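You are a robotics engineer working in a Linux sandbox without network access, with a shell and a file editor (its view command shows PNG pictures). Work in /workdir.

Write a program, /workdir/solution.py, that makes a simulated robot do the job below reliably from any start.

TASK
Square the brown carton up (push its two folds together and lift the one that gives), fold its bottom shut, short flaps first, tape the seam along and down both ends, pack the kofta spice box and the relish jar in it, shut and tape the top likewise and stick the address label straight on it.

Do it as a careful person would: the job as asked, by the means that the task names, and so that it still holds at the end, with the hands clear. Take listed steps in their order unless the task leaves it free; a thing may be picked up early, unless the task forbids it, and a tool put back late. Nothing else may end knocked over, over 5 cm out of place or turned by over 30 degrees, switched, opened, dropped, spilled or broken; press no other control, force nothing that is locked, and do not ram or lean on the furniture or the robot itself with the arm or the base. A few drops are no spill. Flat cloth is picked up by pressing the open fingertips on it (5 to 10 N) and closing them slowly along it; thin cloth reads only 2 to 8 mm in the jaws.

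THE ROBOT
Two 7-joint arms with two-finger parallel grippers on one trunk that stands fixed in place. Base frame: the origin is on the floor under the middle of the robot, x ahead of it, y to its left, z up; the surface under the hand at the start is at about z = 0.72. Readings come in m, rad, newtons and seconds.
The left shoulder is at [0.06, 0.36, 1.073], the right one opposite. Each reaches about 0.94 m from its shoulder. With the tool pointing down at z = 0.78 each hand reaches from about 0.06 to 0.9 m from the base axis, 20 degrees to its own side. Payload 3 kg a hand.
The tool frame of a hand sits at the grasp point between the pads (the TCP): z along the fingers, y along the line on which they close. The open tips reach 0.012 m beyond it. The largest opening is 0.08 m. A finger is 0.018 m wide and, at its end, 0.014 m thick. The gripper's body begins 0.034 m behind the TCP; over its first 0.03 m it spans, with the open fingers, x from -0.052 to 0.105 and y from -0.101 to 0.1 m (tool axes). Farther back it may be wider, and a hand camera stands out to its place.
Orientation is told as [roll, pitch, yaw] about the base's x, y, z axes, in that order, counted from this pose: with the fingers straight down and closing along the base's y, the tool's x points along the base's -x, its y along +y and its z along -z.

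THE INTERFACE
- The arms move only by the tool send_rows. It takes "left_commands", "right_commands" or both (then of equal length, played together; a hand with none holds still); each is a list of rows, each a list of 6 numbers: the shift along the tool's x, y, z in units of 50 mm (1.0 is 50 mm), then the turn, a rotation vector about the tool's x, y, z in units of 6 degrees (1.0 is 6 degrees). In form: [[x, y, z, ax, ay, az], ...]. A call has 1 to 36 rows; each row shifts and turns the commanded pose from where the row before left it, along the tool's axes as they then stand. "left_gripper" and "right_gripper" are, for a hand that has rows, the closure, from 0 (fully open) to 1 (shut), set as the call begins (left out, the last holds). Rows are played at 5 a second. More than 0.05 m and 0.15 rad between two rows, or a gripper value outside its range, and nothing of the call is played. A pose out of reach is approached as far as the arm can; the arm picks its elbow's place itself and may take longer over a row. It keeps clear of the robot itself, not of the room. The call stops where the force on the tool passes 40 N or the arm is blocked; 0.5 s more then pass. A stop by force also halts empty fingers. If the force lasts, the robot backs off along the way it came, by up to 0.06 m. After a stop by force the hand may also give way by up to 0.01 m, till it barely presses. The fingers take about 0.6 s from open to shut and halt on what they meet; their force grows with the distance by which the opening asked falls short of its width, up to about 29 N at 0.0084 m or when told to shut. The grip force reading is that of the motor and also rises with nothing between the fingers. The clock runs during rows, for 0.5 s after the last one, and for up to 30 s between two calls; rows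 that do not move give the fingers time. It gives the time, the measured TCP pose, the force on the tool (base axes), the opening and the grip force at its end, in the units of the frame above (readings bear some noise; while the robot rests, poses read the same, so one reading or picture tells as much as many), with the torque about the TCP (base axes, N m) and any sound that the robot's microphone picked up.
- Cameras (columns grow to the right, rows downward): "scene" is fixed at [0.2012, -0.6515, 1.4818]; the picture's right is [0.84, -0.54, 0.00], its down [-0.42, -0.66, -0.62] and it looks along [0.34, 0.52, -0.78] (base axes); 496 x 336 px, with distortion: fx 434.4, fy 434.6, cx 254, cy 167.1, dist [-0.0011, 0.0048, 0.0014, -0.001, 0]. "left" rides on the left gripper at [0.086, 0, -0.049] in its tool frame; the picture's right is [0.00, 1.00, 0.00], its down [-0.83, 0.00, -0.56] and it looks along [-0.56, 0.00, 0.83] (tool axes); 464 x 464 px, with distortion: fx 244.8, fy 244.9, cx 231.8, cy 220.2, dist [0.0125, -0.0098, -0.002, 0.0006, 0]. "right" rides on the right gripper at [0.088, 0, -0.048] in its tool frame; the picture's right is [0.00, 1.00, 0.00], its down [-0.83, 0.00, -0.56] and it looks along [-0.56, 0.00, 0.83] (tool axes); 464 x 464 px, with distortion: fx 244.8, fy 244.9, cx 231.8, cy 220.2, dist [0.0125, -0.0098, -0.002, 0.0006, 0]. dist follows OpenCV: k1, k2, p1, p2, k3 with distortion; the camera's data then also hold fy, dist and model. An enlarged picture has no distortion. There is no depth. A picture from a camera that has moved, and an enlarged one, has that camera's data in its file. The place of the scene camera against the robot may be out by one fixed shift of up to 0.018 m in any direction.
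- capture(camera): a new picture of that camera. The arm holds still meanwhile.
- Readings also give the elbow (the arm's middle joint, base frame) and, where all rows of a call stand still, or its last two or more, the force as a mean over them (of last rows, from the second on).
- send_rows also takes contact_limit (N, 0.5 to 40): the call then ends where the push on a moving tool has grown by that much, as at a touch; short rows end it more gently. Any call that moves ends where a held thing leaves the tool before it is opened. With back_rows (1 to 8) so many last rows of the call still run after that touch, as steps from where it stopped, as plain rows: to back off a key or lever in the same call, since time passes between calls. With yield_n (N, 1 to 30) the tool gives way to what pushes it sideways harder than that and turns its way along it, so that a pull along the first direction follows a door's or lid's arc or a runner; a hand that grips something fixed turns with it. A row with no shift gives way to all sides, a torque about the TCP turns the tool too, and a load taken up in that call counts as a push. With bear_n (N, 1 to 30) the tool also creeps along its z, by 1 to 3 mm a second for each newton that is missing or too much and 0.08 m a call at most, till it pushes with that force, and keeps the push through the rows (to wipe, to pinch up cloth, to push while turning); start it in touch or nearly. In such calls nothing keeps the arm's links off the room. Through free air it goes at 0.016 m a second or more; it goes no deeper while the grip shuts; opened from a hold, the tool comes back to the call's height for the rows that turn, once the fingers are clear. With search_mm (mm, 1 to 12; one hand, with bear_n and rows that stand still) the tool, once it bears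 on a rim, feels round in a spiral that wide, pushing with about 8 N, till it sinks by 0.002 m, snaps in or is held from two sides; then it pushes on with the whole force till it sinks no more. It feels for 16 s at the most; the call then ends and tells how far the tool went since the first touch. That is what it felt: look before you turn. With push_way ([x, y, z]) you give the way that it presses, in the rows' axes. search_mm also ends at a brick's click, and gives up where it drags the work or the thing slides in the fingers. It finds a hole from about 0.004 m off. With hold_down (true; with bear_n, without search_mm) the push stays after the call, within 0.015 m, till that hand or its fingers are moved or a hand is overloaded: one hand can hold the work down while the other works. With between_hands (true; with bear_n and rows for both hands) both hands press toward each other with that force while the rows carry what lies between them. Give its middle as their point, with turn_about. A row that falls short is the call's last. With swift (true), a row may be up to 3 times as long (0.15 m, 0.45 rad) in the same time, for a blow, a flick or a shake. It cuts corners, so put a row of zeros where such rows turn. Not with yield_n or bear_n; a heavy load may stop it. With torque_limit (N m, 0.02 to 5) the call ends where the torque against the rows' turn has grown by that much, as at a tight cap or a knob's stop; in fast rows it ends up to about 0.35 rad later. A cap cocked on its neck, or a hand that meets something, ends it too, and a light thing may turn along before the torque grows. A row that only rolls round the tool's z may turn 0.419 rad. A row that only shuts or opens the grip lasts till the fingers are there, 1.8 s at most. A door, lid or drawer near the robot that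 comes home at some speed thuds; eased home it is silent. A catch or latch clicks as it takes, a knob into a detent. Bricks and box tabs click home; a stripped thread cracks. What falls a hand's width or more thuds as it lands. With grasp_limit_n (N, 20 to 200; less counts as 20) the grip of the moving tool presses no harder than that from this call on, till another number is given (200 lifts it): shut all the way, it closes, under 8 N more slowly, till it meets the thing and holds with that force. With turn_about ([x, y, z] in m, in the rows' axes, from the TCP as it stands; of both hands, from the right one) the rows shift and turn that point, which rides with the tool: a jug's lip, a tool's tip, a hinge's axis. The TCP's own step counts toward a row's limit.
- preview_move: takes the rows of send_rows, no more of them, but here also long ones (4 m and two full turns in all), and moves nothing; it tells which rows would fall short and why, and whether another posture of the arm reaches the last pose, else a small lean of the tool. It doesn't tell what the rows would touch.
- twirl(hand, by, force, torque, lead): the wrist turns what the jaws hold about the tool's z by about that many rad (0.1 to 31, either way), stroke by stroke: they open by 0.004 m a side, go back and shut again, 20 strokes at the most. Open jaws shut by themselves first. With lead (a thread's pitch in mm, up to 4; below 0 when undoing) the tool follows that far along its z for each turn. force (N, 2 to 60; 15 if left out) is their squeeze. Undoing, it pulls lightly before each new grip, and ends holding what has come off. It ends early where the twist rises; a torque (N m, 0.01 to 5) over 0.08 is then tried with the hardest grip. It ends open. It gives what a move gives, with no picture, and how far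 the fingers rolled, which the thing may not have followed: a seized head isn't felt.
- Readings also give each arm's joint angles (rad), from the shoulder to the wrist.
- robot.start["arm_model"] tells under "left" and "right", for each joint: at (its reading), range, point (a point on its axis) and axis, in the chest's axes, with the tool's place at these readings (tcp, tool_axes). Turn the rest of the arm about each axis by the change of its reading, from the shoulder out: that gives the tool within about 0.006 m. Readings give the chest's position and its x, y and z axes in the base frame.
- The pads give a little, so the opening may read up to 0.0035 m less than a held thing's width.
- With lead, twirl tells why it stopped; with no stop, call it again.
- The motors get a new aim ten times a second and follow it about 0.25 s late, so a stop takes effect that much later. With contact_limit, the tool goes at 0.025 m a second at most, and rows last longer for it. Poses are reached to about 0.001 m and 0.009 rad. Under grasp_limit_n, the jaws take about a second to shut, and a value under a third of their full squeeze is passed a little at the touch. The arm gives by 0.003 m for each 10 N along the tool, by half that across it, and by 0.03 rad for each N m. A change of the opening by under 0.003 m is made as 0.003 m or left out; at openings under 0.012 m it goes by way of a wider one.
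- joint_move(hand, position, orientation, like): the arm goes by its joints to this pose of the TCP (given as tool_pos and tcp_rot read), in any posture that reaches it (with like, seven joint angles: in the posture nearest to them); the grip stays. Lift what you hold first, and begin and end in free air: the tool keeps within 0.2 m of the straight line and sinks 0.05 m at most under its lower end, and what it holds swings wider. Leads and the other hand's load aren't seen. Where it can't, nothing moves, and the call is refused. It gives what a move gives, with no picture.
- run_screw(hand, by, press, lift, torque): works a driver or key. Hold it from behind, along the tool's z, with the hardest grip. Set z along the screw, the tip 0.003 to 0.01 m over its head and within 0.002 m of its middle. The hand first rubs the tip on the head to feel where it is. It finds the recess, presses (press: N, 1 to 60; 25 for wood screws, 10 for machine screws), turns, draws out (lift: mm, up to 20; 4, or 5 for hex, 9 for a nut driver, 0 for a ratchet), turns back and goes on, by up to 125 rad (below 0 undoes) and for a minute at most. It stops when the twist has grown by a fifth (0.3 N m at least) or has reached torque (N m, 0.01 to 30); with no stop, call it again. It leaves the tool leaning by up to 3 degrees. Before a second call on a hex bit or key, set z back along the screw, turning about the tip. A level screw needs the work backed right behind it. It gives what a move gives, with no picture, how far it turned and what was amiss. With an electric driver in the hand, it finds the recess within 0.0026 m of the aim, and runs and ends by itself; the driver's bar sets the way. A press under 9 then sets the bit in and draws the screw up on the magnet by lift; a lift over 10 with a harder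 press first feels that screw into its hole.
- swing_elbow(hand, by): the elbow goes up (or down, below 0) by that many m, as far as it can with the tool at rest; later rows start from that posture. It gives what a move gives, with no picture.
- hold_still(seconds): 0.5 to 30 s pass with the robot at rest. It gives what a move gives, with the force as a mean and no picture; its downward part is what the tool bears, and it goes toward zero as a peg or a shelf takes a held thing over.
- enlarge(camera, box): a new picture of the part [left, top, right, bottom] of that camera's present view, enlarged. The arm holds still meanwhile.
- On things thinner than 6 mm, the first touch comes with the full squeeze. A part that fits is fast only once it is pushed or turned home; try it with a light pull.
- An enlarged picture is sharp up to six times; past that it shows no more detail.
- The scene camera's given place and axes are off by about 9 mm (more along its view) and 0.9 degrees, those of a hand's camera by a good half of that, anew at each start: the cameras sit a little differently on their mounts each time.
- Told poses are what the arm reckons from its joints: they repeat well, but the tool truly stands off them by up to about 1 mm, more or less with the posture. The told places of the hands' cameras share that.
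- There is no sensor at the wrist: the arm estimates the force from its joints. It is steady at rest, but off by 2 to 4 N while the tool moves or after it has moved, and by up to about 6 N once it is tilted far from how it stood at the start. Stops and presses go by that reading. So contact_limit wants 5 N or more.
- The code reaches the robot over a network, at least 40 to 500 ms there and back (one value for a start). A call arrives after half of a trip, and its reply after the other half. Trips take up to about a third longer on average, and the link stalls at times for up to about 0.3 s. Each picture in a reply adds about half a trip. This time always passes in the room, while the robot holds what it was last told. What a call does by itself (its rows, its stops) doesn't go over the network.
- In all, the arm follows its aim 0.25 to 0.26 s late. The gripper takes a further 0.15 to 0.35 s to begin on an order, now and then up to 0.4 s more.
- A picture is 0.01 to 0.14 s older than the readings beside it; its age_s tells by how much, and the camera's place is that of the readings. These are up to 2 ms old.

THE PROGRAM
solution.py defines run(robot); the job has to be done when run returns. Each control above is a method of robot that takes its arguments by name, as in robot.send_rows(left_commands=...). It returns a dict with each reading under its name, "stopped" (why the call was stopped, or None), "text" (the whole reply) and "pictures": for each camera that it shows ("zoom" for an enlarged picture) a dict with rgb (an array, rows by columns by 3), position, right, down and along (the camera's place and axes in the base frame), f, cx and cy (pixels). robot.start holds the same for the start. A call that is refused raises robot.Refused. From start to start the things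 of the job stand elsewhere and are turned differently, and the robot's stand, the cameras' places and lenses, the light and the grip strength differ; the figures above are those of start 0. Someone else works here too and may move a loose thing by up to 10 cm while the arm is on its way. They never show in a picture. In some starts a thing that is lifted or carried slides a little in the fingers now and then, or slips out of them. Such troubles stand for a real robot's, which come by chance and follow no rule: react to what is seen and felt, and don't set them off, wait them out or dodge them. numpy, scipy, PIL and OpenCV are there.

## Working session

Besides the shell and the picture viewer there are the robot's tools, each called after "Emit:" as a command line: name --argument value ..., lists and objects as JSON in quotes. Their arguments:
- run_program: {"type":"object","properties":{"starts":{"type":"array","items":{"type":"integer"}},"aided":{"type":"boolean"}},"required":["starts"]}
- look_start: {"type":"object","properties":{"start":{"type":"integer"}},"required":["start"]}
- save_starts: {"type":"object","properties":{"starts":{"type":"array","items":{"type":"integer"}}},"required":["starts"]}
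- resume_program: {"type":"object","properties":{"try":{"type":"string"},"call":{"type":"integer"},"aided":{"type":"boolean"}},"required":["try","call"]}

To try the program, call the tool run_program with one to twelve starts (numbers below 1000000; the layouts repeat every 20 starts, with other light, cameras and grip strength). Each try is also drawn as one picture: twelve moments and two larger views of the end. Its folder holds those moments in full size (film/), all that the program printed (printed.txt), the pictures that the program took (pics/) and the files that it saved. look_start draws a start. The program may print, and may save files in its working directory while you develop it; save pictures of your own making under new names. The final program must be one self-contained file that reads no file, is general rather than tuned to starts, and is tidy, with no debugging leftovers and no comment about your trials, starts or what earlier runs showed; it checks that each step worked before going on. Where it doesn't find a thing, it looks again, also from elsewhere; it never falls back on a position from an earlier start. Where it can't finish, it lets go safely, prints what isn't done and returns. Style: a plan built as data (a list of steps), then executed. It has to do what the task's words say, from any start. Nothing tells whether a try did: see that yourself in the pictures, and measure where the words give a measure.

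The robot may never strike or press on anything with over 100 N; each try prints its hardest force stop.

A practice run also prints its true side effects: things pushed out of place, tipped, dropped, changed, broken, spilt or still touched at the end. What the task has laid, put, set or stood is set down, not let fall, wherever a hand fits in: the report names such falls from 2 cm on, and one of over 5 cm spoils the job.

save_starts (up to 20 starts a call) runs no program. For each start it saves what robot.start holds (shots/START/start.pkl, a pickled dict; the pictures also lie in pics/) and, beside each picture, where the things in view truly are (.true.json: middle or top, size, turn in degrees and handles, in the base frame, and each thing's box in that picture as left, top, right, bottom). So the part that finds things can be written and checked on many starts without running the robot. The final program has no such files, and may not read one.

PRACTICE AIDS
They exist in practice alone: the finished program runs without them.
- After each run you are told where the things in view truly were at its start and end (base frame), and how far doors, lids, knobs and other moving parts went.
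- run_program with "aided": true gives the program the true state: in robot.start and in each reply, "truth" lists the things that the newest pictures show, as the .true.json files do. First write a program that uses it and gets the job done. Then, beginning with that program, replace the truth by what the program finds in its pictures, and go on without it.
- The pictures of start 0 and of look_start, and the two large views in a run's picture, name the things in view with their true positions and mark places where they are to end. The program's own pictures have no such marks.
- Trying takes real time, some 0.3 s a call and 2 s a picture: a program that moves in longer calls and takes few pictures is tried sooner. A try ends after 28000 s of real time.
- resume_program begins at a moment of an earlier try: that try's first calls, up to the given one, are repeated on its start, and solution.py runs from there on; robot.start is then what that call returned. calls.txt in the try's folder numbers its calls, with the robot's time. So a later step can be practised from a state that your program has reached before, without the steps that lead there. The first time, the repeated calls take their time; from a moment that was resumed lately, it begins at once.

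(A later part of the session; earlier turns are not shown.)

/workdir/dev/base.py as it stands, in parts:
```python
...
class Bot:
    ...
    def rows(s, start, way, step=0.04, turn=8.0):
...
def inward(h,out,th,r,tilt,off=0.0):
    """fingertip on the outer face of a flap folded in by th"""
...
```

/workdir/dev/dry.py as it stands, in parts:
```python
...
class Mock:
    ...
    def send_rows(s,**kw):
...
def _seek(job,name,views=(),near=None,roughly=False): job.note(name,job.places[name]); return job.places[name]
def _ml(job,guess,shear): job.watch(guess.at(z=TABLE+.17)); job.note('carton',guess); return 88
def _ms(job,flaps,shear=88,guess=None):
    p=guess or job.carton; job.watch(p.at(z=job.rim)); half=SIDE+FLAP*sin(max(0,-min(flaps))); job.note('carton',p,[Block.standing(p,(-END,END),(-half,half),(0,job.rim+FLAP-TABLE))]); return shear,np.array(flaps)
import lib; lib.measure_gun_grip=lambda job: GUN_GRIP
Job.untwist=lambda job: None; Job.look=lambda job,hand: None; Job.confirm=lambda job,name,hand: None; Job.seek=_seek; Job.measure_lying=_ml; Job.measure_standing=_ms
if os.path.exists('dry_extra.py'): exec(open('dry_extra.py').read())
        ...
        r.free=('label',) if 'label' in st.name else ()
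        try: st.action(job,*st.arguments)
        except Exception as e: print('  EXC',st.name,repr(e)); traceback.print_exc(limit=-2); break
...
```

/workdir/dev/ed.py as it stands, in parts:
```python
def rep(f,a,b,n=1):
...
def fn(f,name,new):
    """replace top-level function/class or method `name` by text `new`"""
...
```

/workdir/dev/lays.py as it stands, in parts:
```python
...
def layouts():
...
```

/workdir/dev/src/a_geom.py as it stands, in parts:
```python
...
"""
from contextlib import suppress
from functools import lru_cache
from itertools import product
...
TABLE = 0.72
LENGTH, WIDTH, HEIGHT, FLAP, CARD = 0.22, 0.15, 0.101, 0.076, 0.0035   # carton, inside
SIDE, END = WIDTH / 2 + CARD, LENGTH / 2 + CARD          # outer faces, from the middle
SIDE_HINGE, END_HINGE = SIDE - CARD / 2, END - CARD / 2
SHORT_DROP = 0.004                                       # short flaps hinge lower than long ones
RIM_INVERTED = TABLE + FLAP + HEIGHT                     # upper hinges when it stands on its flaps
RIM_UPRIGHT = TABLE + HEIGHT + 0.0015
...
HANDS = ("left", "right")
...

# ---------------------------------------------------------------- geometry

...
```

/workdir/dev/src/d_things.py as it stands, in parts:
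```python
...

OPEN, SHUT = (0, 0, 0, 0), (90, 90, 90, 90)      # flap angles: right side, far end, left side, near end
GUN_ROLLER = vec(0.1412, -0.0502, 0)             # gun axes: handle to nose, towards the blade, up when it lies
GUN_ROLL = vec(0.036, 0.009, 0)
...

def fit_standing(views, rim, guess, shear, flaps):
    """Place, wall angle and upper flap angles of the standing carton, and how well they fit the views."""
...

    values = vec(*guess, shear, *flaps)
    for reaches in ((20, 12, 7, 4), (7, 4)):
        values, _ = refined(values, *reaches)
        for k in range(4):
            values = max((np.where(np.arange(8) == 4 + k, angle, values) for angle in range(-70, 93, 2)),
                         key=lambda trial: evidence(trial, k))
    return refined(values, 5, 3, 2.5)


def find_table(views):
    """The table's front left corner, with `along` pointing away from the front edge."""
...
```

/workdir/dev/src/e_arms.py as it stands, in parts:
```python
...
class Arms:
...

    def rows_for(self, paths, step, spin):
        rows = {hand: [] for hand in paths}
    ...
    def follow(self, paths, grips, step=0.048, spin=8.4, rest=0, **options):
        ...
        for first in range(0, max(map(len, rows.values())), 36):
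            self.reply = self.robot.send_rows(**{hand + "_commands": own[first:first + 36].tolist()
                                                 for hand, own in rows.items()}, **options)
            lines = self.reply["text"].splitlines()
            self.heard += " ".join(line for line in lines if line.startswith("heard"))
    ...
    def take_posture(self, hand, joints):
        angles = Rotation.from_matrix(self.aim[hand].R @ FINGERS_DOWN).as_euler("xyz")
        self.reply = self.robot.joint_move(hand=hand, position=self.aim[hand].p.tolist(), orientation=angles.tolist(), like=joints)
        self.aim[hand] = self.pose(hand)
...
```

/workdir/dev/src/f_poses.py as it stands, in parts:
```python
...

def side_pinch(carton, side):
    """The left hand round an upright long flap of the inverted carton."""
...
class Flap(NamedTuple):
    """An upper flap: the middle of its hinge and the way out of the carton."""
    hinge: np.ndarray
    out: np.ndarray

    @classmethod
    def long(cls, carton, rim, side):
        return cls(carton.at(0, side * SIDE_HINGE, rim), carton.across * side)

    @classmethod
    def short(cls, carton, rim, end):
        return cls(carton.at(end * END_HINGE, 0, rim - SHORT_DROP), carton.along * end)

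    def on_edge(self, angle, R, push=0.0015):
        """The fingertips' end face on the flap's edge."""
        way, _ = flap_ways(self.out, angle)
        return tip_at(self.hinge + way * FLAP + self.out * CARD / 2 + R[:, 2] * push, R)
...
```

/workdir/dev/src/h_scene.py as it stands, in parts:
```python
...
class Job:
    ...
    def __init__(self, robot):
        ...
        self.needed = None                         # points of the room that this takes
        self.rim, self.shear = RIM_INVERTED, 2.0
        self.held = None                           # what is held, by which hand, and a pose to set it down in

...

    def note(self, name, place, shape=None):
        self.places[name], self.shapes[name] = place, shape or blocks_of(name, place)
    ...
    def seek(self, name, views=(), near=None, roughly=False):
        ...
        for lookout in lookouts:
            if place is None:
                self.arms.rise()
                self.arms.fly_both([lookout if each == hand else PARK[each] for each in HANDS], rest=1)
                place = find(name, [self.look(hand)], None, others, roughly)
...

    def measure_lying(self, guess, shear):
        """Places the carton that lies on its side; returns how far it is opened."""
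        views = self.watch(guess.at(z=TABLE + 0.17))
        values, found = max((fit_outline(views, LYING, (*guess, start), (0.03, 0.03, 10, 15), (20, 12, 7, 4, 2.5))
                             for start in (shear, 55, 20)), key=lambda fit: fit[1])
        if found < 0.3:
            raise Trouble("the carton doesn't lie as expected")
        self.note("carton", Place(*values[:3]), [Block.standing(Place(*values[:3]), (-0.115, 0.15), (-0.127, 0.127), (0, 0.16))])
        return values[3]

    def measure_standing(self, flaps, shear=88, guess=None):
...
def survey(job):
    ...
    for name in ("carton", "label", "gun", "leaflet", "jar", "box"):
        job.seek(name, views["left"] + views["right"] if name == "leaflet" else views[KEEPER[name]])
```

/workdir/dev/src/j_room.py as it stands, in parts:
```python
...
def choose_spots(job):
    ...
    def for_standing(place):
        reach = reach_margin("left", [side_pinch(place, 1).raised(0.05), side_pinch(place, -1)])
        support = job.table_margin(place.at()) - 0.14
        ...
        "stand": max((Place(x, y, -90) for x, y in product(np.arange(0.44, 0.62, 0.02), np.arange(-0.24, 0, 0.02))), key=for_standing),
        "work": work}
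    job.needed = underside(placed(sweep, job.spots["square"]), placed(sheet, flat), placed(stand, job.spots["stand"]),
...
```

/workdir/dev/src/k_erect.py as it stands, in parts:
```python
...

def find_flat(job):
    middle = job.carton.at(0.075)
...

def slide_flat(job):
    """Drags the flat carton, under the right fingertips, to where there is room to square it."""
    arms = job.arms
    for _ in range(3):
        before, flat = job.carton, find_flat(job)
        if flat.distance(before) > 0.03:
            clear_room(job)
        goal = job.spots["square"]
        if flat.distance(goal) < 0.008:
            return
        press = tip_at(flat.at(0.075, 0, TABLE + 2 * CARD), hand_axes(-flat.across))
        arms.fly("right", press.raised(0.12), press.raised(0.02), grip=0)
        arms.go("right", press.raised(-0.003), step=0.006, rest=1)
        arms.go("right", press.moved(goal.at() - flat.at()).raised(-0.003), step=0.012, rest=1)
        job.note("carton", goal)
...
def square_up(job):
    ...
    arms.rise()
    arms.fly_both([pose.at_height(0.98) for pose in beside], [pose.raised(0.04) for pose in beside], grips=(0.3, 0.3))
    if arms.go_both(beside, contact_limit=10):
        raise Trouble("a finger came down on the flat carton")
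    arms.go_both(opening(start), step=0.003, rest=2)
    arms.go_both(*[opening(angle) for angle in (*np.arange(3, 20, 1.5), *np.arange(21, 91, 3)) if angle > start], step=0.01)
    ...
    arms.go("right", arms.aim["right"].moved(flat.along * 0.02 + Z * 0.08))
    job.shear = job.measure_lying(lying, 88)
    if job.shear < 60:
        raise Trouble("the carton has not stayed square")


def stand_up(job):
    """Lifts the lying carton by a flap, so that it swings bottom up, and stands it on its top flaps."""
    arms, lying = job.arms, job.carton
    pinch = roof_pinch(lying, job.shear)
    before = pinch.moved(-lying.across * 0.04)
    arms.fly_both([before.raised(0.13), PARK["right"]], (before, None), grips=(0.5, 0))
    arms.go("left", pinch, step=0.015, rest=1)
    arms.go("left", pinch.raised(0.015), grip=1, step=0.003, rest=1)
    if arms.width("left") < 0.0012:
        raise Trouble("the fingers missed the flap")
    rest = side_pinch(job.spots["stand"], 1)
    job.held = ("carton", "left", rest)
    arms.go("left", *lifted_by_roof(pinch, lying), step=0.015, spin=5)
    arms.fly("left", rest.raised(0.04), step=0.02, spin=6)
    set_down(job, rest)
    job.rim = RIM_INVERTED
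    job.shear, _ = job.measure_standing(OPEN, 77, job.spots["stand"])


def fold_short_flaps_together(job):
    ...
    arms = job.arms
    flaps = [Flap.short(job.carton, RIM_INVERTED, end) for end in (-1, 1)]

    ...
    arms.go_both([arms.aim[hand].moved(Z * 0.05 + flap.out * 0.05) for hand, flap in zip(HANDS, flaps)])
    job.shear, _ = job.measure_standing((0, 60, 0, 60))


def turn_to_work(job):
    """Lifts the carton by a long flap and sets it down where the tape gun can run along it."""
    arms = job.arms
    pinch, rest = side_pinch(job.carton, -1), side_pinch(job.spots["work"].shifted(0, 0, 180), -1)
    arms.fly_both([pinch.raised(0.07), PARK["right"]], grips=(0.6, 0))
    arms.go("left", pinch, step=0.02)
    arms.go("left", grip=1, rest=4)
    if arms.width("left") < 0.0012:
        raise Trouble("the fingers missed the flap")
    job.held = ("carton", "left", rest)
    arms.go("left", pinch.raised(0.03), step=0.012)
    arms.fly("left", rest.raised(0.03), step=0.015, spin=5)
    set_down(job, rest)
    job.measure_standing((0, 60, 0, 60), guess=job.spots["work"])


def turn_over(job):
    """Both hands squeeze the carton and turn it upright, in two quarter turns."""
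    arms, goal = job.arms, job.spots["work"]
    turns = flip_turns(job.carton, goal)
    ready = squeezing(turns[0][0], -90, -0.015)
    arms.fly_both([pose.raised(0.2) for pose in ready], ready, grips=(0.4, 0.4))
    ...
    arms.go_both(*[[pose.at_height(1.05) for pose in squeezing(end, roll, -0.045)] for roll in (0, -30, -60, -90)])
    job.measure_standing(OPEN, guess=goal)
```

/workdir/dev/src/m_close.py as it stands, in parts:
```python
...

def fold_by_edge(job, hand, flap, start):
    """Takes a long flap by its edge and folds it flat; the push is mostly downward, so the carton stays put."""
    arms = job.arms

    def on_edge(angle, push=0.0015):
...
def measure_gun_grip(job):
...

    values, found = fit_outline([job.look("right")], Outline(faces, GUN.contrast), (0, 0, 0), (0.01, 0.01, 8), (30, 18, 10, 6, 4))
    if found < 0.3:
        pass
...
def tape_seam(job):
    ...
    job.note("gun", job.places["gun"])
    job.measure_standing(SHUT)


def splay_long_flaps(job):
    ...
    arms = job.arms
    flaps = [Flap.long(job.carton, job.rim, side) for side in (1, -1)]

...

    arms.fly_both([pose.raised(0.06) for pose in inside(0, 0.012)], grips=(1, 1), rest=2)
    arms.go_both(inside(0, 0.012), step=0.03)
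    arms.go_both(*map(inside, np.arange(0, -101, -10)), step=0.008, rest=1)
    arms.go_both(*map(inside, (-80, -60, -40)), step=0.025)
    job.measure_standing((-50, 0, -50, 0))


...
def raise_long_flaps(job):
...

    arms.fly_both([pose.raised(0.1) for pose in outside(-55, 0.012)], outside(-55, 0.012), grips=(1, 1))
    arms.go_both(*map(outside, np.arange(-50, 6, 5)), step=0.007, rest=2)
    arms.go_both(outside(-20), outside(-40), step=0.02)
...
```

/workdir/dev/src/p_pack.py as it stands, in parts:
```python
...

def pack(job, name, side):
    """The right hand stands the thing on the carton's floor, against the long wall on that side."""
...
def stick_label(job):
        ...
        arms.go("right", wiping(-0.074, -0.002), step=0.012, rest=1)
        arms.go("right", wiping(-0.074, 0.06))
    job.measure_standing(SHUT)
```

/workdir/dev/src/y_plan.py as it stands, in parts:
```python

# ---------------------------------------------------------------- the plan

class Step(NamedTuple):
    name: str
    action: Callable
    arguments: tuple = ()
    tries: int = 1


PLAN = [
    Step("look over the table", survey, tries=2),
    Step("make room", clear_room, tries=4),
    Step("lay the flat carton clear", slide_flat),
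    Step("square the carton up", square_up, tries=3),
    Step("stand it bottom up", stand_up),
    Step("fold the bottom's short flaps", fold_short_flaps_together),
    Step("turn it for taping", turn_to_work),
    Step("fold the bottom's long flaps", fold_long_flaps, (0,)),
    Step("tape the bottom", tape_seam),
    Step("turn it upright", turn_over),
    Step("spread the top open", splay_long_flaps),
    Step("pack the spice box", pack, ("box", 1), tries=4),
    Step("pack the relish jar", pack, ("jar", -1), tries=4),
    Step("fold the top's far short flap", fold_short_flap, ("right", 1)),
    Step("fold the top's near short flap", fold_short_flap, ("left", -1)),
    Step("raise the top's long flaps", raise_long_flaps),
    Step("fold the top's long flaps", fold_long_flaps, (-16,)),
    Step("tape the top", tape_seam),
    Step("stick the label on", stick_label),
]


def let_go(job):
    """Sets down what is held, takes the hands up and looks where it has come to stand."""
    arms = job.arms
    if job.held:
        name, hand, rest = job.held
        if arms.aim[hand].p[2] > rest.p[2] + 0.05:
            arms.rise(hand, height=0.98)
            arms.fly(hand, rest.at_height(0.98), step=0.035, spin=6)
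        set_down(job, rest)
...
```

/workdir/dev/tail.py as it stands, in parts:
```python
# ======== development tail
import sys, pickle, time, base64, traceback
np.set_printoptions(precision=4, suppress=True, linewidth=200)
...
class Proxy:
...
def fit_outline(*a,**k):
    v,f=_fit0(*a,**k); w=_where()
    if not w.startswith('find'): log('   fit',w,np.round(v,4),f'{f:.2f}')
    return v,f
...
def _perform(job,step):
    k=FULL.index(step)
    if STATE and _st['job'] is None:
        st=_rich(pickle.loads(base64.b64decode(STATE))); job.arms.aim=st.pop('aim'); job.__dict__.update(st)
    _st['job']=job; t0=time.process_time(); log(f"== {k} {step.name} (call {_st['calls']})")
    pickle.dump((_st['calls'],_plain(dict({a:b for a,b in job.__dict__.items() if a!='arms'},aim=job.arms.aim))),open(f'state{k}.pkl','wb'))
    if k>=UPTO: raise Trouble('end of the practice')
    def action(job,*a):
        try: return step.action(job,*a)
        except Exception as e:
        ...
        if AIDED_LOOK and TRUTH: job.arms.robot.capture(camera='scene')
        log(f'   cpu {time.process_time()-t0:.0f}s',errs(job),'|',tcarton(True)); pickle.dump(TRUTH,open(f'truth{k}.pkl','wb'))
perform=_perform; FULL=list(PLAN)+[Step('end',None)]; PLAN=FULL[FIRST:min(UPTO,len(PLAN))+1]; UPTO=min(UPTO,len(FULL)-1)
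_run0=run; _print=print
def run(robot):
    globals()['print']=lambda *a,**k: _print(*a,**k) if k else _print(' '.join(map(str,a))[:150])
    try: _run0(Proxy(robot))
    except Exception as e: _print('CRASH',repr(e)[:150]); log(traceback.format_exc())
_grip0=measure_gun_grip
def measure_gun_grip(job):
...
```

View /tmp/m.png

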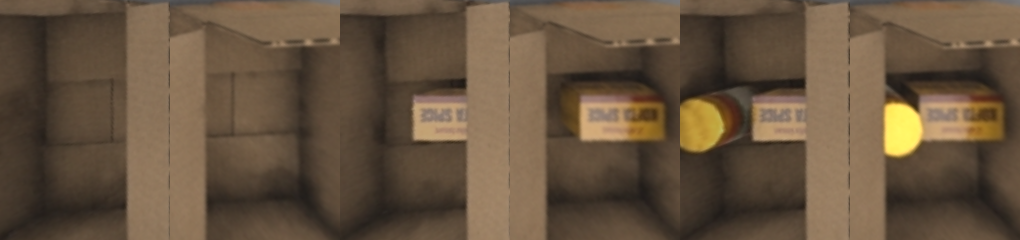

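```bash
cd /workdir/dev; cp -r src /tmp/src_old; python - <<'EOF'
from ed import *
# ---- things
rep('d_things.py','''OPEN, SHUT = (0, 0, 0, 0), (90, 90, 90, 90)      # flap angles: right side, far end, left side, near end
''','''RIGHT_SIDE, FAR_END, LEFT_SIDE, NEAR_END = range(4)
OPEN, SHUT = (0, 0, 0, 0), (90, 90, 90, 90)      # flap angles, in that order
''')
fn('d_things.py','fit_standing','''
def fit_standing(views, rim, guess, shear, taped):
    """Place, wall angle and upper flap angles of the standing carton, and how well they fit the views."""
    outline = Outline(lambda values: standing_faces(values, rim), card_contrast)
    gains = [view.free * (2.0 * view.brown - 1) for view in views]
    ribs = [view.ribbed for view in views]

    def refined(values, *reaches):
        return fit_outline(views, outline, values, (0.02, 0.02, 8, 8 if shear < 85 else 1.5, 3, 3, 3, 3), reaches)

    def evidence(values, k):
        faces = outline.faces(values)
        inner, outer = faces[6 * k + 2], faces[6 * k + 5]
        edge = np.linspace(inner[2] + outer[2], inner[3] + outer[3], 60)[None] / 2
        return sum(gain[view.silhouette(faces)].sum() / 4000 + np.nansum(view.sample(rib, edge)) / 60
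                   for view, gain, rib in zip(views, gains, ribs))

    values = vec(*guess, shear, *SHUT)
    for reaches in ((20, 12, 7, 4), (7, 4)):
        for k in range(0 if taped else 4):
            values = max((np.where(np.arange(8) == 4 + k, angle, values) for angle in range(-70, 93, 2)),
                         key=lambda trial: evidence(trial, k))
        values, _ = refined(values, *reaches)
    return refined(values, 5, 3, 2.5)
''')
rep('d_things.py','''    values = vec(*guess, shear, *SHUT)
    for reaches in ((20, 12, 7, 4), (7, 4)):
        for k in range(0 if taped else 4):
            values = max((np.where(np.arange(8) == 4 + k, angle, values) for angle in range(-70, 93, 2)),
                         key=lambda trial: evidence(trial, k))
        values, _ = refined(values, *reaches)
''','''    values = vec(*guess, shear, *flaps)
    for reaches in ((20, 12, 7, 4), (7, 4)):
        values, _ = refined(values, *reaches)
        for k in range(0 if flaps is SHUT else 4):
            values = max((np.where(np.arange(8) == 4 + k, angle, values) for angle in range(-70, 93, 2)),
                         key=lambda trial: evidence(trial, k))
''')
rep('d_things.py','guess, shear, taped):','guess, shear, flaps):')
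rep('d_things.py','def find_table(','''def tape_shows(views, carton, rim):
    """Whether tape, which is redder than the card, lies all along the seam and down both ends."""
    def excess(view, line):
        tape, card = (np.nanmean(view.sample(view.redness, np.array([line + carton.across * a for a in offsets])), 0)
                      for offsets in ((-0.01, 0.01), (-0.05, 0.05)))
        return np.nan_to_num(tape - card)

    seam = np.linspace(carton.at(-0.1, 0, rim), carton.at(0.1, 0, rim), 40)
    ends = [np.linspace(carton.at(end * END, 0, rim - 0.008), carton.at(end * END, 0, rim - 0.035), 10) for end in (1, -1)]
    stretches = [np.max([excess(view, seam) for view in views], 0), *map(excess, views, ends)]
    return all((stretch > 0.035).mean() > 0.85 for stretch in stretches)


def interior(views, carton):
    """The inside of the upright carton, as each view shows it."""
    points = placed(Chart((-0.1, 0.1), (-0.07, 0.07), 0.002).grid, carton) + Z * (TABLE + 0.045)
    return np.log(np.array([[view.sample(channel, points) for channel in np.moveaxis(view.rgb, -1, 0)] for view in views]) + 0.05)


def changed_area(before, after):
    change = np.abs(np.nan_to_num(after - before)).max(1) > 0.33
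    return max(cv2.erode(part.astype(np.uint8), np.ones((4, 4), np.uint8)).sum() for part in change) * 0.002 ** 2


def find_table(''')
# ---- poses
fn('f_poses.py','side_pinch','')
rep('f_poses.py','''    """An upper flap: the middle of its hinge and the way out of the carton."""
    hinge: np.ndarray
    out: np.ndarray
''','''    """An upper flap: the middle of its hinge, the way out of the carton and how far it is folded in."""
    hinge: np.ndarray
    out: np.ndarray
    angle: float
''')
s=open('src/f_poses.py').read(); a=s.index('    @classmethod\n    def long('); b=s.index('    def on_edge(')
open('src/f_poses.py','w').write(s[:a]+'''    @classmethod
    def of(cls, carton, rim, which, angle=0.0):
        out, short = heading(carton.yaw + 90 * (which - 1)), which in (FAR_END, NEAR_END)
        return cls(carton.at(z=rim - SHORT_DROP * short) + out * (END_HINGE if short else SIDE_HINGE), out, angle)

    def pinch(self, camera_side):
        """The fingers round the middle of the flap's edge."""
        way, _ = flap_ways(self.out, self.angle)
        return Pose(self.hinge + way * (FLAP - 0.011), hand_axes(np.cross(self.out, Z) * camera_side, -self.out, self.angle))

'''+s[b:])
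rep('j_room.py','''reach_margin("left", [side_pinch(place, 1).raised(0.05), side_pinch(place, -1)])''','''reach_margin("left", [Flap.of(place, RIM_INVERTED, LEFT_SIDE).pinch(-1).raised(0.05)])''')
# ---- arms
rep('e_arms.py','''            self.reply = self.robot.send_rows(**{hand + "_commands": own[first:first + 36].tolist()
                                                 for hand, own in rows.items()}, **options)
            lines''','''            self.order("send_rows", **{hand + "_commands": own[first:first + 36].tolist() for hand, own in rows.items()}, **options)
            lines''')
rep('e_arms.py','''    def rows_for(''','''    def order(self, control, **arguments):
        try:
            self.reply = getattr(self.robot, control)(**arguments)
        except self.robot.Refused as refusal:
            self.aim = {hand: self.pose(hand) for hand in HANDS}
            raise Trouble(str(refusal)) from None

    def rows_for(''')
rep('e_arms.py','''        self.reply = self.robot.joint_move(hand=hand,''','''        self.order("joint_move", hand=hand,''')
# ---- job
rep('a_geom.py','''# ---------------------------------------------------------------- geometry''','''def require(condition, complaint):
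    if not condition:
        raise Trouble(complaint)


# ---------------------------------------------------------------- geometry''')
rep('h_scene.py','''        self.rim, self.shear = RIM_INVERTED, 2.0
''','''        self.rim = None                            # height of the carton's upper hinges, once it stands
        self.shear, self.flaps = 2.0, OPEN         # the angle between its walls, and those of its upper flaps
        self.inside = None                         # how it looked inside when the last thing had been packed
        self.seen_done = set()                     # the seams taped, the things packed, the label stuck
''')
rep('h_scene.py','''    def note(self''','''    def flap(self, which):
        return Flap.of(self.carton, self.rim, which, self.flaps[which])

    def note(self''')
fn('h_scene.py','watch','''
    def watch(self, target, yaws=(135, -105)):
        """A view of the target from either side."""
        self.arms.rise(height=target[2] + 0.12)
        self.arms.fly_both([Pose(target + heading(yaw) * 0.17 + Z * 0.23, hand_axes(heading(yaw))) for yaw in yaws],
                           grips=(0, 0), rest=1)
        return [self.look(hand) for hand in HANDS]
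''')
fn('h_scene.py','measure_lying','''
    def measure_lying(self, guess, shear):
        """Places the carton that lies on its side, and finds how far it is opened."""
        views = self.watch(guess.at(z=TABLE + 0.17))
        values, found = max((fit_outline(views, LYING, (*guess, start), (0.03, 0.03, 10, 15), (20, 12, 7, 4, 2.5))
                             for start in (shear, 55, 20)), key=lambda fit: fit[1])
        require(found > 0.3, "the carton doesn't lie as expected")
        place, self.shear = Place(*values[:3]), values[3]
        self.note("carton", place, [Block.standing(place, (-0.115, 0.15), (-0.127, 0.127), (0, 0.16))])
''')
fn('h_scene.py','measure_standing','''
    def measure_standing(self, flaps=None, guess=None, views=None):
        """Places the standing carton, and finds the angles of its walls and upper flaps. Returns the views."""
        guess, flaps = guess or self.carton, self.flaps if flaps is None else flaps
        views = views or self.watch(guess.at(z=self.rim))
        values, found = fit_standing(views, self.rim, guess, self.shear, flaps)
        if found < 0.5:
            chart = Chart(guess.x + vec(-0.3, 0.3), guess.y + vec(-0.3, 0.3), 0.005)
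            rough, _ = chart.best_place(chart.mean(views, lambda v: v.card, self.rim - 0.02) ** 2,
                                        lambda p: [quad(p.at(-END, -SIDE), p.along * 2 * END, p.across * 2 * SIDE)],
                                        guess.yaw + np.arange(-40, 41, 8))
            values, found = max((values, found), fit_standing(views, self.rim, rough, self.shear, flaps), key=lambda fit: fit[1])
        require(found > 0.3, "the carton doesn't stand as expected")
        place, self.shear, self.flaps = Place(*values[:3]), values[3], values[4:]
        half = SIDE + FLAP * sin(max(0, -min(self.flaps)))
        self.note("carton", place, [Block.standing(place, (-END, END), (-half, half), (0, self.rim + FLAP - TABLE))])
        return views

    def find_carton(self):
        if self.rim:
            self.measure_standing()
        elif self.shear > 6:
            self.measure_lying(self.carton, self.shear)
        else:
            middle = self.carton.at(0.075)
            middle[0] = min(middle[0], 0.68)
            self.arms.rise()
            self.seek("carton", [self.look_from("right", viewpoint(middle + vec(-0.11, 0, 0.36), middle, 0))], near=self.carton)
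''')
rep('h_scene.py','''        if place is None:
            raise Trouble(f"the {name} is nowhere to be seen")
''','''        require(place, f"the {name} is nowhere to be seen")
''')
rep('h_scene.py','''views["left"] + views["right"] if name == "leaflet" else views[KEEPER[name]])''','''views["left"] + views["right"] if name == "leaflet" else views[KEEPER[name]])
    job.seen_done.add("survey")''')
rep('h_scene.py','''        self.seen_done = set()                     # the seams taped, the things packed, the label stuck''','''        self.seen_done = set()                     # the things found, the seams taped, the things packed, the label stuck''')
# ---- room
rep('j_room.py','''        "work": work}''','''        "work": work, "flat": flat}''')
fn('j_room.py','clear_room','''
def in_the_way(job):
    return [name for name in ("jar", "box") if clearance(job.needed, job.shapes[name]) < 0.012]


def room_is_clear(job):
    if job.shear > 6:
        return True
    return job.spots and min(job.carton.distance(job.spots[spot]) for spot in ("flat", "square")) < 0.03 and not in_the_way(job)


def clear_room(job):
    """Puts the jar and the box aside where they stand in the way."""
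    choose_spots(job)
    for name in in_the_way(job):
        relocate(job, name, job.needed)
    job.arms.fly("left", PARK["left"])
''')
# ---- erect
fn('k_erect.py','find_flat','')
fn('k_erect.py','slide_flat','''
def slide_flat(job):
    """Drags the flat carton, under the right fingertips, to where there is room to square it."""
    arms, flat, goal = job.arms, job.carton, job.spots["square"]
    press = tip_at(flat.at(0.075, 0, TABLE + 2 * CARD), hand_axes(-flat.across))
    arms.rise()
    arms.fly("right", press.raised(0.2), grip=0, rest=1)
    job.confirm("carton", "right")
    arms.go("right", press.raised(0.02))
    arms.go("right", press.raised(-0.003), step=0.006, rest=1)
    arms.go("right", press.moved(goal.at() - flat.at()).raised(-0.003), step=0.012, rest=1)
    job.note("carton", goal)
    job.find_carton()
''')
rep('k_erect.py','''grips=(0.3, 0.3))
    if arms.go_both(beside, contact_limit=10):
        raise Trouble("a finger came down on the flat carton")
''','''grips=(0.3, 0.3), rest=1)
    values, found = fit_outline([job.look(hand) for hand in HANDS], LYING, (*flat, start), (0.01, 0.01, 5, 1), (20, 12, 7, 4))
    require(found > 0.25 and flat.distance(Place(*values[:3])) < 0.01, "the carton is not where it was")
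    require(not arms.go_both(beside, contact_limit=10), "a finger came down on the flat carton")
    job.shear = 20
''')
rep('k_erect.py','''    job.shear = job.measure_lying(lying, 88)
    if job.shear < 60:
        raise Trouble("the carton has not stayed square")
''','''    job.measure_lying(lying, 88)
''')
fn('k_erect.py','stand_up','''
def stand_up(job):
    """Lifts the lying carton by a flap, so that it swings bottom up, and stands it on its top flaps."""
    arms, lying = job.arms, job.carton
    pinch = roof_pinch(lying, job.shear)
    before = pinch.moved(-lying.across * 0.04)
    arms.fly_both([before.raised(0.13), PARK["right"]], (before, None), grips=(0.5, 0))
    arms.go("left", pinch, step=0.015, rest=1)
    arms.go("left", pinch.raised(0.015), grip=1, step=0.003, rest=1)
    require(arms.width("left") > 0.0012, "the fingers missed the flap")
    rest = Flap.of(job.spots["stand"], RIM_INVERTED, LEFT_SIDE).pinch(-1)
    job.held = ("carton", "left", rest)
    arms.go("left", *lifted_by_roof(pinch, lying), step=0.015, spin=5)
    arms.fly("left", rest.raised(0.04), step=0.02, spin=6)
    set_down(job, rest)
    job.rim, job.shear = RIM_INVERTED, 77
    job.measure_standing(guess=job.spots["stand"])
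''')
rep('k_erect.py','flaps = [Flap.short(job.carton, RIM_INVERTED, end) for end in (-1, 1)]','flaps = job.flap(NEAR_END), job.flap(FAR_END)')
rep('k_erect.py','    job.shear, _ = job.measure_standing((0, 60, 0, 60))','    job.shear = 88\n    job.measure_standing((0, 60, 0, 60))')
fn('k_erect.py','turn_to_work','''
def turn_to_work(job):
    """Lifts the carton by a long flap and sets it down where the tape gun can run along it."""
    arms, goal = job.arms, job.spots["work"]
    flap = max(job.flap(RIGHT_SIDE), job.flap(LEFT_SIDE), key=lambda flap: flap.out @ (Y - X))
    pinch, rest = flap.pinch(1), Flap.of(goal, RIM_INVERTED, LEFT_SIDE, flap.angle).pinch(1)
    arms.fly_both([pinch.raised(0.07), PARK["right"]], grips=(0.6, 0))
    arms.go("left", pinch, step=0.02)
    arms.go("left", grip=1, rest=4)
    require(arms.width("left") > 0.0012, "the fingers missed the flap")
    job.held = ("carton", "left", rest)
    arms.go("left", pinch.raised(0.03), step=0.012)
    arms.fly("left", rest.raised(0.03), step=0.015, spin=5)
    set_down(job, rest)
    job.measure_standing(guess=goal)


def at_work_place(job):
    goal = job.spots["work"]
    return job.carton.distance(goal) < 0.015 and abs(job.carton.yaw - goal.yaw) < 6 or min(job.flaps[::2]) > 20
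''')
rep('k_erect.py','job.measure_standing(OPEN, guess=goal)','job.measure_standing(OPEN, goal)')
# ---- close
rep('m_close.py','def fold_by_edge(job, hand, flap, start):','def fold_by_edge(job, hand, flap):')
rep('m_close.py','''so the carton stays put."""
    arms = job.arms
''','''so the carton stays put."""
    arms, start = job.arms, min(flap.angle, 55)
''')
fn('m_close.py','fold_long_flaps','''
def fold_long_flaps(job):
    """The left hand holds the short flaps down while the right folds one long flap; then it folds the other."""
    arms, carton = job.arms, job.carton
    left, right = job.flap(LEFT_SIDE), job.flap(RIGHT_SIDE)
    holding = tip_at(carton.at(0, 0.03, job.rim - 0.008), hand_axes(carton.across, lean=12))
    arms.fly_both([holding.raised(0.14), Pose(right.hinge + right.out * 0.08 + Z * 0.17, hand_axes(right.out, lean=25))], grips=(0, 1))
    if left.angle < 25:
        arms.go("left", holding.raised(0.06), step=0.03)
        arms.go("left", holding, step=0.006, rest=2)
        fold_by_edge(job, "right", right)
        arms.go("left", holding.raised(0.04), holding.raised(0.13), step=0.02)
        fold_by_edge(job, "left", left)
    else:
        fold_by_edge(job, "left", left)
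        fold_by_edge(job, "right", right)
    arms.go_both([arms.aim[hand].moved(Z * 0.09 + flap.out * 0.02) for hand, flap in zip(HANDS, (left, right))], step=0.015)
    job.measure_standing((45, 85, 45, 85))
''')
rep('m_close.py','''    job.measure_standing(SHUT)
''','''    views = job.watch(carton.at(z=job.rim), (carton.yaw + 28, carton.yaw - 140))
    job.measure_standing(SHUT, views=views)
    require(tape_shows(views, job.carton, job.rim), "the tape doesn't lie as it should")
    job.seen_done.add(job.rim)
''')
rep('m_close.py','flaps = [Flap.long(job.carton, job.rim, side) for side in (1, -1)]','flaps = job.flap(LEFT_SIDE), job.flap(RIGHT_SIDE)',0)
rep('m_close.py','''    arms.fly_both([pose.raised(0.06) for pose in inside(0, 0.012)], grips=(1, 1), rest=2)
    arms.go_both(inside(0, 0.012), step=0.03)
    arms.go_both(*map(inside, np.arange(0, -101, -10)), step=0.008, rest=1)
    arms.go_both(*map(inside, (-80, -60, -40)), step=0.025)
    job.measure_standing((-50, 0, -50, 0))
''','''    start = max(flap.angle for flap in flaps)
    arms.fly_both([pose.raised(0.06) for pose in inside(start, 0.012)], grips=(1, 1), rest=2)
    arms.go_both(inside(start, 0.012), step=0.03)
    arms.go_both(*map(inside, np.linspace(start, -100, 11)), step=0.008, rest=1)
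    arms.go_both(*map(inside, (-80, -60, -40)), step=0.025)
    job.inside = interior(job.measure_standing((-50, 0, -50, 0)), job.carton)
''')
fn('m_close.py','fold_short_flap','''
def fold_short_flap(job, hand, which):
    """One hand folds a short top flap in, past level, so that it springs back no farther than half way."""
    arms, flap = job.arms, job.flap(which)
    camera_way, start = job.carton.across * (1 if hand == "left" else -1), flap.angle

    def folding(angle, push=0.0015):
        R = turn(np.cross(Z, camera_way), -8) @ hand_axes(camera_way, flap.out, np.clip(90 - angle, 0, 25))
        return flap.on_edge(angle, R, push) if angle < 66 else flap.on_face(angle, np.interp(angle, (105, 120), (0.062, 0.052)), R)

    arms.fly_both([folding(start, -0.008).raised(0.07) if each == hand else PARK[each] for each in HANDS], grips=(1, 1))
    arms.go(hand, folding(start, -0.008), step=0.03, rest=1)
    arms.go(hand, folding(start), step=0.005, rest=2)
    arms.go(hand, *map(folding, np.linspace(start, 120, 40)), step=0.006, rest=2)
    arms.go(hand, *map(folding, (100, 80)), folding(50, -0.01), folding(50, -0.01).raised(0.08), step=0.02)
    job.measure_standing(np.where(np.arange(4) == which, 62, job.flaps))
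''')
rep('m_close.py','''    arms.fly_both([pose.raised(0.1) for pose in outside(-55, 0.012)], outside(-55, 0.012), grips=(1, 1))
    arms.go_both(*map(outside, np.arange(-50, 6, 5)), step=0.007, rest=2)''','''    start = min(flap.angle for flap in flaps)
    arms.fly_both([pose.raised(0.1) for pose in outside(start, 0.016)], outside(start, 0.016), grips=(1, 1))
    arms.go_both(*map(outside, np.linspace(start, 5, 12)), step=0.007, rest=2)''')
# ---- pack
rep('p_pack.py','''    job.look("right")
    arms.go("right", inward.raised(0.075)''','''    job.look("right")
    arms.go("right", inward.raised(0.075)''')
rep('p_pack.py','''    job.measure_standing((-50, 0, -50, 0))
''','''    require(now_inside(job, name), f"the {name} is not in the carton")
''')
rep('p_pack.py','def pack(','''def now_inside(job, name):
    """Whether something new shows in the carton; it then counts as packed."""
    inside = interior(job.measure_standing(), job.carton)
    if changed_area(job.inside, inside) > 0.0005:
        job.inside = inside
        job.seen_done.add(name)
    return name in job.seen_done


def pack(''')
rep('p_pack.py','''        arms.go("right", wiping(-0.074, 0.06))
    job.measure_standing(SHUT)
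''','''        arms.go("right", wiping(-0.074, 0.06))
    views = job.measure_standing(SHUT)
    on_lid = LABEL._replace(faces=lambda values: label_faces(values, job.rim + CARD / 2))
    values, found = fit_outline(views, on_lid, job.carton.shifted(-0.014, LABEL_ACROSS), (0.02, 0.02, 10))
    require(found > 0.4 and abs(values[2] - job.carton.yaw) < 6, "the label doesn't lie straight on the lid")
    job.seen_done.add("label")
''')
open('src/y_plan.py','w').write('''
# ---------------------------------------------------------------- the plan

class Step(NamedTuple):
    name: str
    action: Callable
    done: Callable          # tells from the latest pictures whether the step has worked
    back: int = 0           # how many earlier steps are checked again before another try
    tries: int = 3


def seen(what):
    return lambda job: what in job.seen_done


def folded(flaps, least=-90, most=135):
    return lambda job: all(least < job.flaps[which] < most for which in flaps)


LONG, SHORT = (RIGHT_SIDE, LEFT_SIDE), (FAR_END, NEAR_END)

PLAN = [
    Step("look over the table", survey, seen("survey")),
    Step("make room", clear_room, room_is_clear, tries=6),
    Step("lay the flat carton clear", slide_flat, lambda job: job.shear > 6 or job.carton.distance(job.spots["square"]) < 0.008, 1, 5),
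    Step("square the carton up", square_up, lambda job: job.shear > 60, 2, 4),
    Step("stand it bottom up", stand_up, lambda job: job.rim, 1),
    Step("fold the bottom's short flaps", fold_short_flaps_together, folded(SHORT, 50)),
    Step("turn it for taping", turn_to_work, at_work_place),
    Step("fold the bottom's long flaps", fold_long_flaps, folded(LONG, 25), 1),
    Step("tape the bottom", tape_seam, seen(RIM_INVERTED), tries=4),
    Step("turn it upright", turn_over, lambda job: job.rim == RIM_UPRIGHT),
    Step("spread the top open", splay_long_flaps, folded(LONG, most=-42)),
    Step("pack the spice box", partial(pack, name="box", side=1), seen("box"), tries=5),
    Step("pack the relish jar", partial(pack, name="jar", side=-1), seen("jar"), tries=5),
    Step("fold the top's far short flap", partial(fold_short_flap, hand="right", which=FAR_END), folded([FAR_END], 50)),
    Step("fold the top's near short flap", partial(fold_short_flap, hand="left", which=NEAR_END), folded([NEAR_END], 50)),
    Step("raise the top's long flaps", raise_long_flaps, folded(LONG, -25)),
    Step("fold the top's long flaps", fold_long_flaps, folded(LONG, 25), 1),
    Step("tape the top", tape_seam, seen(RIM_UPRIGHT), tries=4),
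    Step("stick the label on", stick_label, seen("label"), tries=2),
]


def let_go(job):
    """Sets down what is still held and takes the hands up."""
    arms = job.arms
    if job.held:
        name, hand, rest = job.held
        with suppress(Trouble):
            if arms.width(hand) > 0.0012:
                if arms.aim[hand].p[2] > rest.p[2] + 0.05:
                    arms.rise(hand, height=0.98)
                    arms.fly(hand, rest.at_height(0.98), step=0.035, spin=6)
                set_down(job, rest)
        job.held = None
        arms.go(hand, grip=1 - OPENING[name] / 0.08, rest=4)
    for hand in HANDS:
        with suppress(Trouble):
            arms.rise(hand)


def take_stock(job):
    """Looks where the carton is now, and whatever else has been in the hands."""
    if "survey" in job.seen_done:
        job.find_carton()
        for name in set(job.places) - set(job.shapes) - job.seen_done:
            if job.inside is None or name == "gun" or not now_inside(job, name):
                job.seek(name)


def perform(job, step):
    try:
        job.untwist()
        step.action(job)
    except Trouble as trouble:
        print(f"Trouble on trying to {step.name}: {trouble}")
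        let_go(job)
        take_stock(job)


def run(robot):
    job, number, tried = Job(robot), 0, Counter()
    try:
        while number < len(PLAN):
            step = PLAN[number]
            if step.done(job):
                number += 1
                continue
            tried[number] += 1
            require(tried[number] <= step.tries, "it doesn't work")
            perform(job, step)
            if not step.done(job):
                number -= step.back
        print("The carton is packed, taped and labelled.")
    except Trouble as trouble:
        let_go(job)
        print(f"Stopped, as {trouble}. Not done:", "; ".join(step.name for step in PLAN[number:]))
''')
rep('a_geom.py','from contextlib import suppress\nfrom functools import lru_cache','from collections import Counter\nfrom contextlib import suppress\nfrom functools import lru_cache, partial')
# ---- dev tail
s=open('tail.py').read()
s=s.replace("def action(job,*a):\n        try: return step.action(job,*a)","def action(job):\n        try: return step.action(job)")
s=s.replace("""    if STATE and _st['job'] is None:
        st=_rich(pickle.loads(base64.b64decode(STATE))); job.arms.aim=st.pop('aim'); job.__dict__.update(st)
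""","")
s=s.replace("open(f'state{k}.pkl','wb'))","open(f'state{k}.pkl' if not os.path.exists(f'state{k}.pkl') else f'state{k}_{_st[\"calls\"]}.pkl','wb'))").replace("import sys, pickle","import os, sys, pickle")
s=s.replace("FULL=list(PLAN)+[Step('end',None)]; PLAN=FULL[FIRST:min(UPTO,len(PLAN))+1]; UPTO=min(UPTO,len(FULL)-1)","""FULL=list(PLAN)
if STATE:
    _init0=Job.__init__
    def _init(job,robot):
        _init0(job,robot); st=_rich(pickle.loads(base64.b64decode(STATE))); job.arms.aim=st.pop('aim'); job.__dict__.update(st)
    Job.__init__=_init
    PLAN=[s_._replace(done=lambda job,d=s_.done: _st['job'] is None or d(job)) if k_<FIRST else s_ for k_,s_ in enumerate(PLAN)]; FULL=PLAN""")
s=s.replace("log(f'   cpu {time.process_time()-t0:.0f}s',errs(job),'|',tcarton(True))","log(f'   cpu {time.process_time()-t0:.0f}s',errs(job),f'sh {job.shear:.0f} fl',_r(job.flaps),'|',tcarton(True))")
s=s.replace("if not w.startswith('find'):","if not w.startswith(('find','refined','<genexpr>')):")
s=s.replace("""                log(m)
""","""                log(m+(' TEXT '+o['text'][:400].replace('\\n',' / ') if n=='joint_move' else ''))
""")
s=s.replace("_print(' '.join(map(str,a))[:150])","_print(' '.join(map(str,a))[:110])")
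s+='''_tape0=tape_shows
def tape_shows(*a):
    r=_tape0(*a); log('   tape_shows',r); return r
_area0=changed_area
def changed_area(*a):
    r=_area0(*a); log(f'   changed area {r*1e4:.1f} cm2'); return r
'''
open('tail.py','w').write(s)
s=open('dry.py').read()
s=s.replace("job.note('carton',guess); return 88","job.note('carton',guess); job.shear=88")
s=s.replace("def _ms(job,flaps,shear=88,guess=None):\n    p=guess or job.carton;","def _ms(job,flaps=None,guess=None,views=None):\n    flaps=job.flaps=job.flaps if flaps is None else flaps; p=guess or job.carton;")
s=s.replace("try: st.action(job,*st.arguments)","try: (r.step in(1,2) and st.done(job)) or st.action(job)")
s=s.replace("lib.measure_gun_grip=lambda job: GUN_GRIP","lib.measure_gun_grip=lambda job: GUN_GRIP; lib.fit_outline=lambda v,o,g,*a:(vec(*g),1); lib.tape_shows=lambda *a:True; lib.interior=lambda *a:0; lib.changed_area=lambda *a:1")
s=s.replace("Job.look=lambda job,hand: None;","Job.look=lambda job,hand: 0;")
open('dry.py','w').write(s)
EOF
python build.py && python -m pyflakes ../solution.py 2>/dev/null | head; python dry.py kin 3 12 2>&1 | tail -12 | cut -c1-400
```

```text
1892 lines
  EXC stand it bottom up NameError("name 'shear' is not defined")
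3 slide 47 sq 12 stand [ 0.5  -0.16] work [ 0.52  -0.175 25.   ] room 21 reach 20 moves 1 t=100s cpu 6 
Traceback (most recent call last):
  File "/workdir/solution.py", line 1360, in stand_up
    job.measure_standing(guess=job.spots["stand"])
    ~~~~~~~~~~~~~~~~~~~~^^^^^^^^^^^^^^^^^^^^^^^^^^
  File "/workdir/dev/dry.py", line 63, in _ms
    flaps=job.flaps=job.flaps if flaps is None else flaps; p=guess or job.carton; job.watch(p.at(z=job.rim)); half=SIDE+FLAP*sin(max(0,-min(flaps))); job.note('carton',p,[Block.standing(p,(-END,END),(-half,half),(0,job.rim+FLAP-TABLE))]); return shear,np.array(flaps)
                                                                                                                                                                                                                                                      ^^^^^
NameError: name 'shear' is not defined
  EXC stand it bottom up NameError("name 'shear' is not defined")
12 slide 75 sq 37 stand [ 0.52 -0.14] work [ 0.52  -0.175 25.   ] room 28 reach 20 moves 1 t=97s cpu 6 
```

```bash
cd /workdir/dev; sed -i 's/return shear,np.array(flaps)/return [0]/' dry.py; python dry.py nokin 12 1 4 11 8 2>&1 | grep -v "^ *File\|^    \|Traceback" | cut -c1-300; python - <<'EOF'
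from lays import *
L=layouts()
for k in (12,): print({n:np.round(p,3) for n,p in L[k].items()})
EOF
```

```text
lib.Trouble: the left hand can't get at the jar
  EXC pack the relish jar Trouble("the left hand can't get at the jar")
12 slide 75 sq 37 stand [ 0.52 -0.14] work [ 0.52  -0.175 25.   ] room 28 reach 20 moves 1 t=365s cpu 5 
1 slide 75 sq 16 stand [ 0.52 -0.14] work [ 0.52  -0.175 25.   ] room 32 reach 20 moves 2 t=687s cpu 5 
4 slide 95 sq 17 stand [ 0.48 -0.18] work [ 0.48 -0.22 25.  ] room 20 reach 22 moves 2 t=693s cpu 6 
11 slide 21 sq 2 stand [ 0.44 -0.18] work [ 0.45  -0.175 30.   ] room 0 reach 5 moves 2 t=686s cpu 6 
8 slide 62 sq -5 stand [ 0.48 -0.18] work [ 0.47 -0.19 30.  ] room 16 reach 23 moves 0 t=636s cpu 4 
{'carton': array([  0.551,  -0.242, -95.   ]), 'label': array([ 0.738,  0.025, 22.   ]), 'gun': array([ 0.551, -0.62 , 15.   ]), 'leaflet': array([ 0.771, -0.25 ,  0.   ]), 'jar': array([  0.74 ,  -0.098, -22.   ]), 'box': array([  0.523,   0.051, -19.   ]), 'table': array([0.35, 0.4 , 0.  ])}
```

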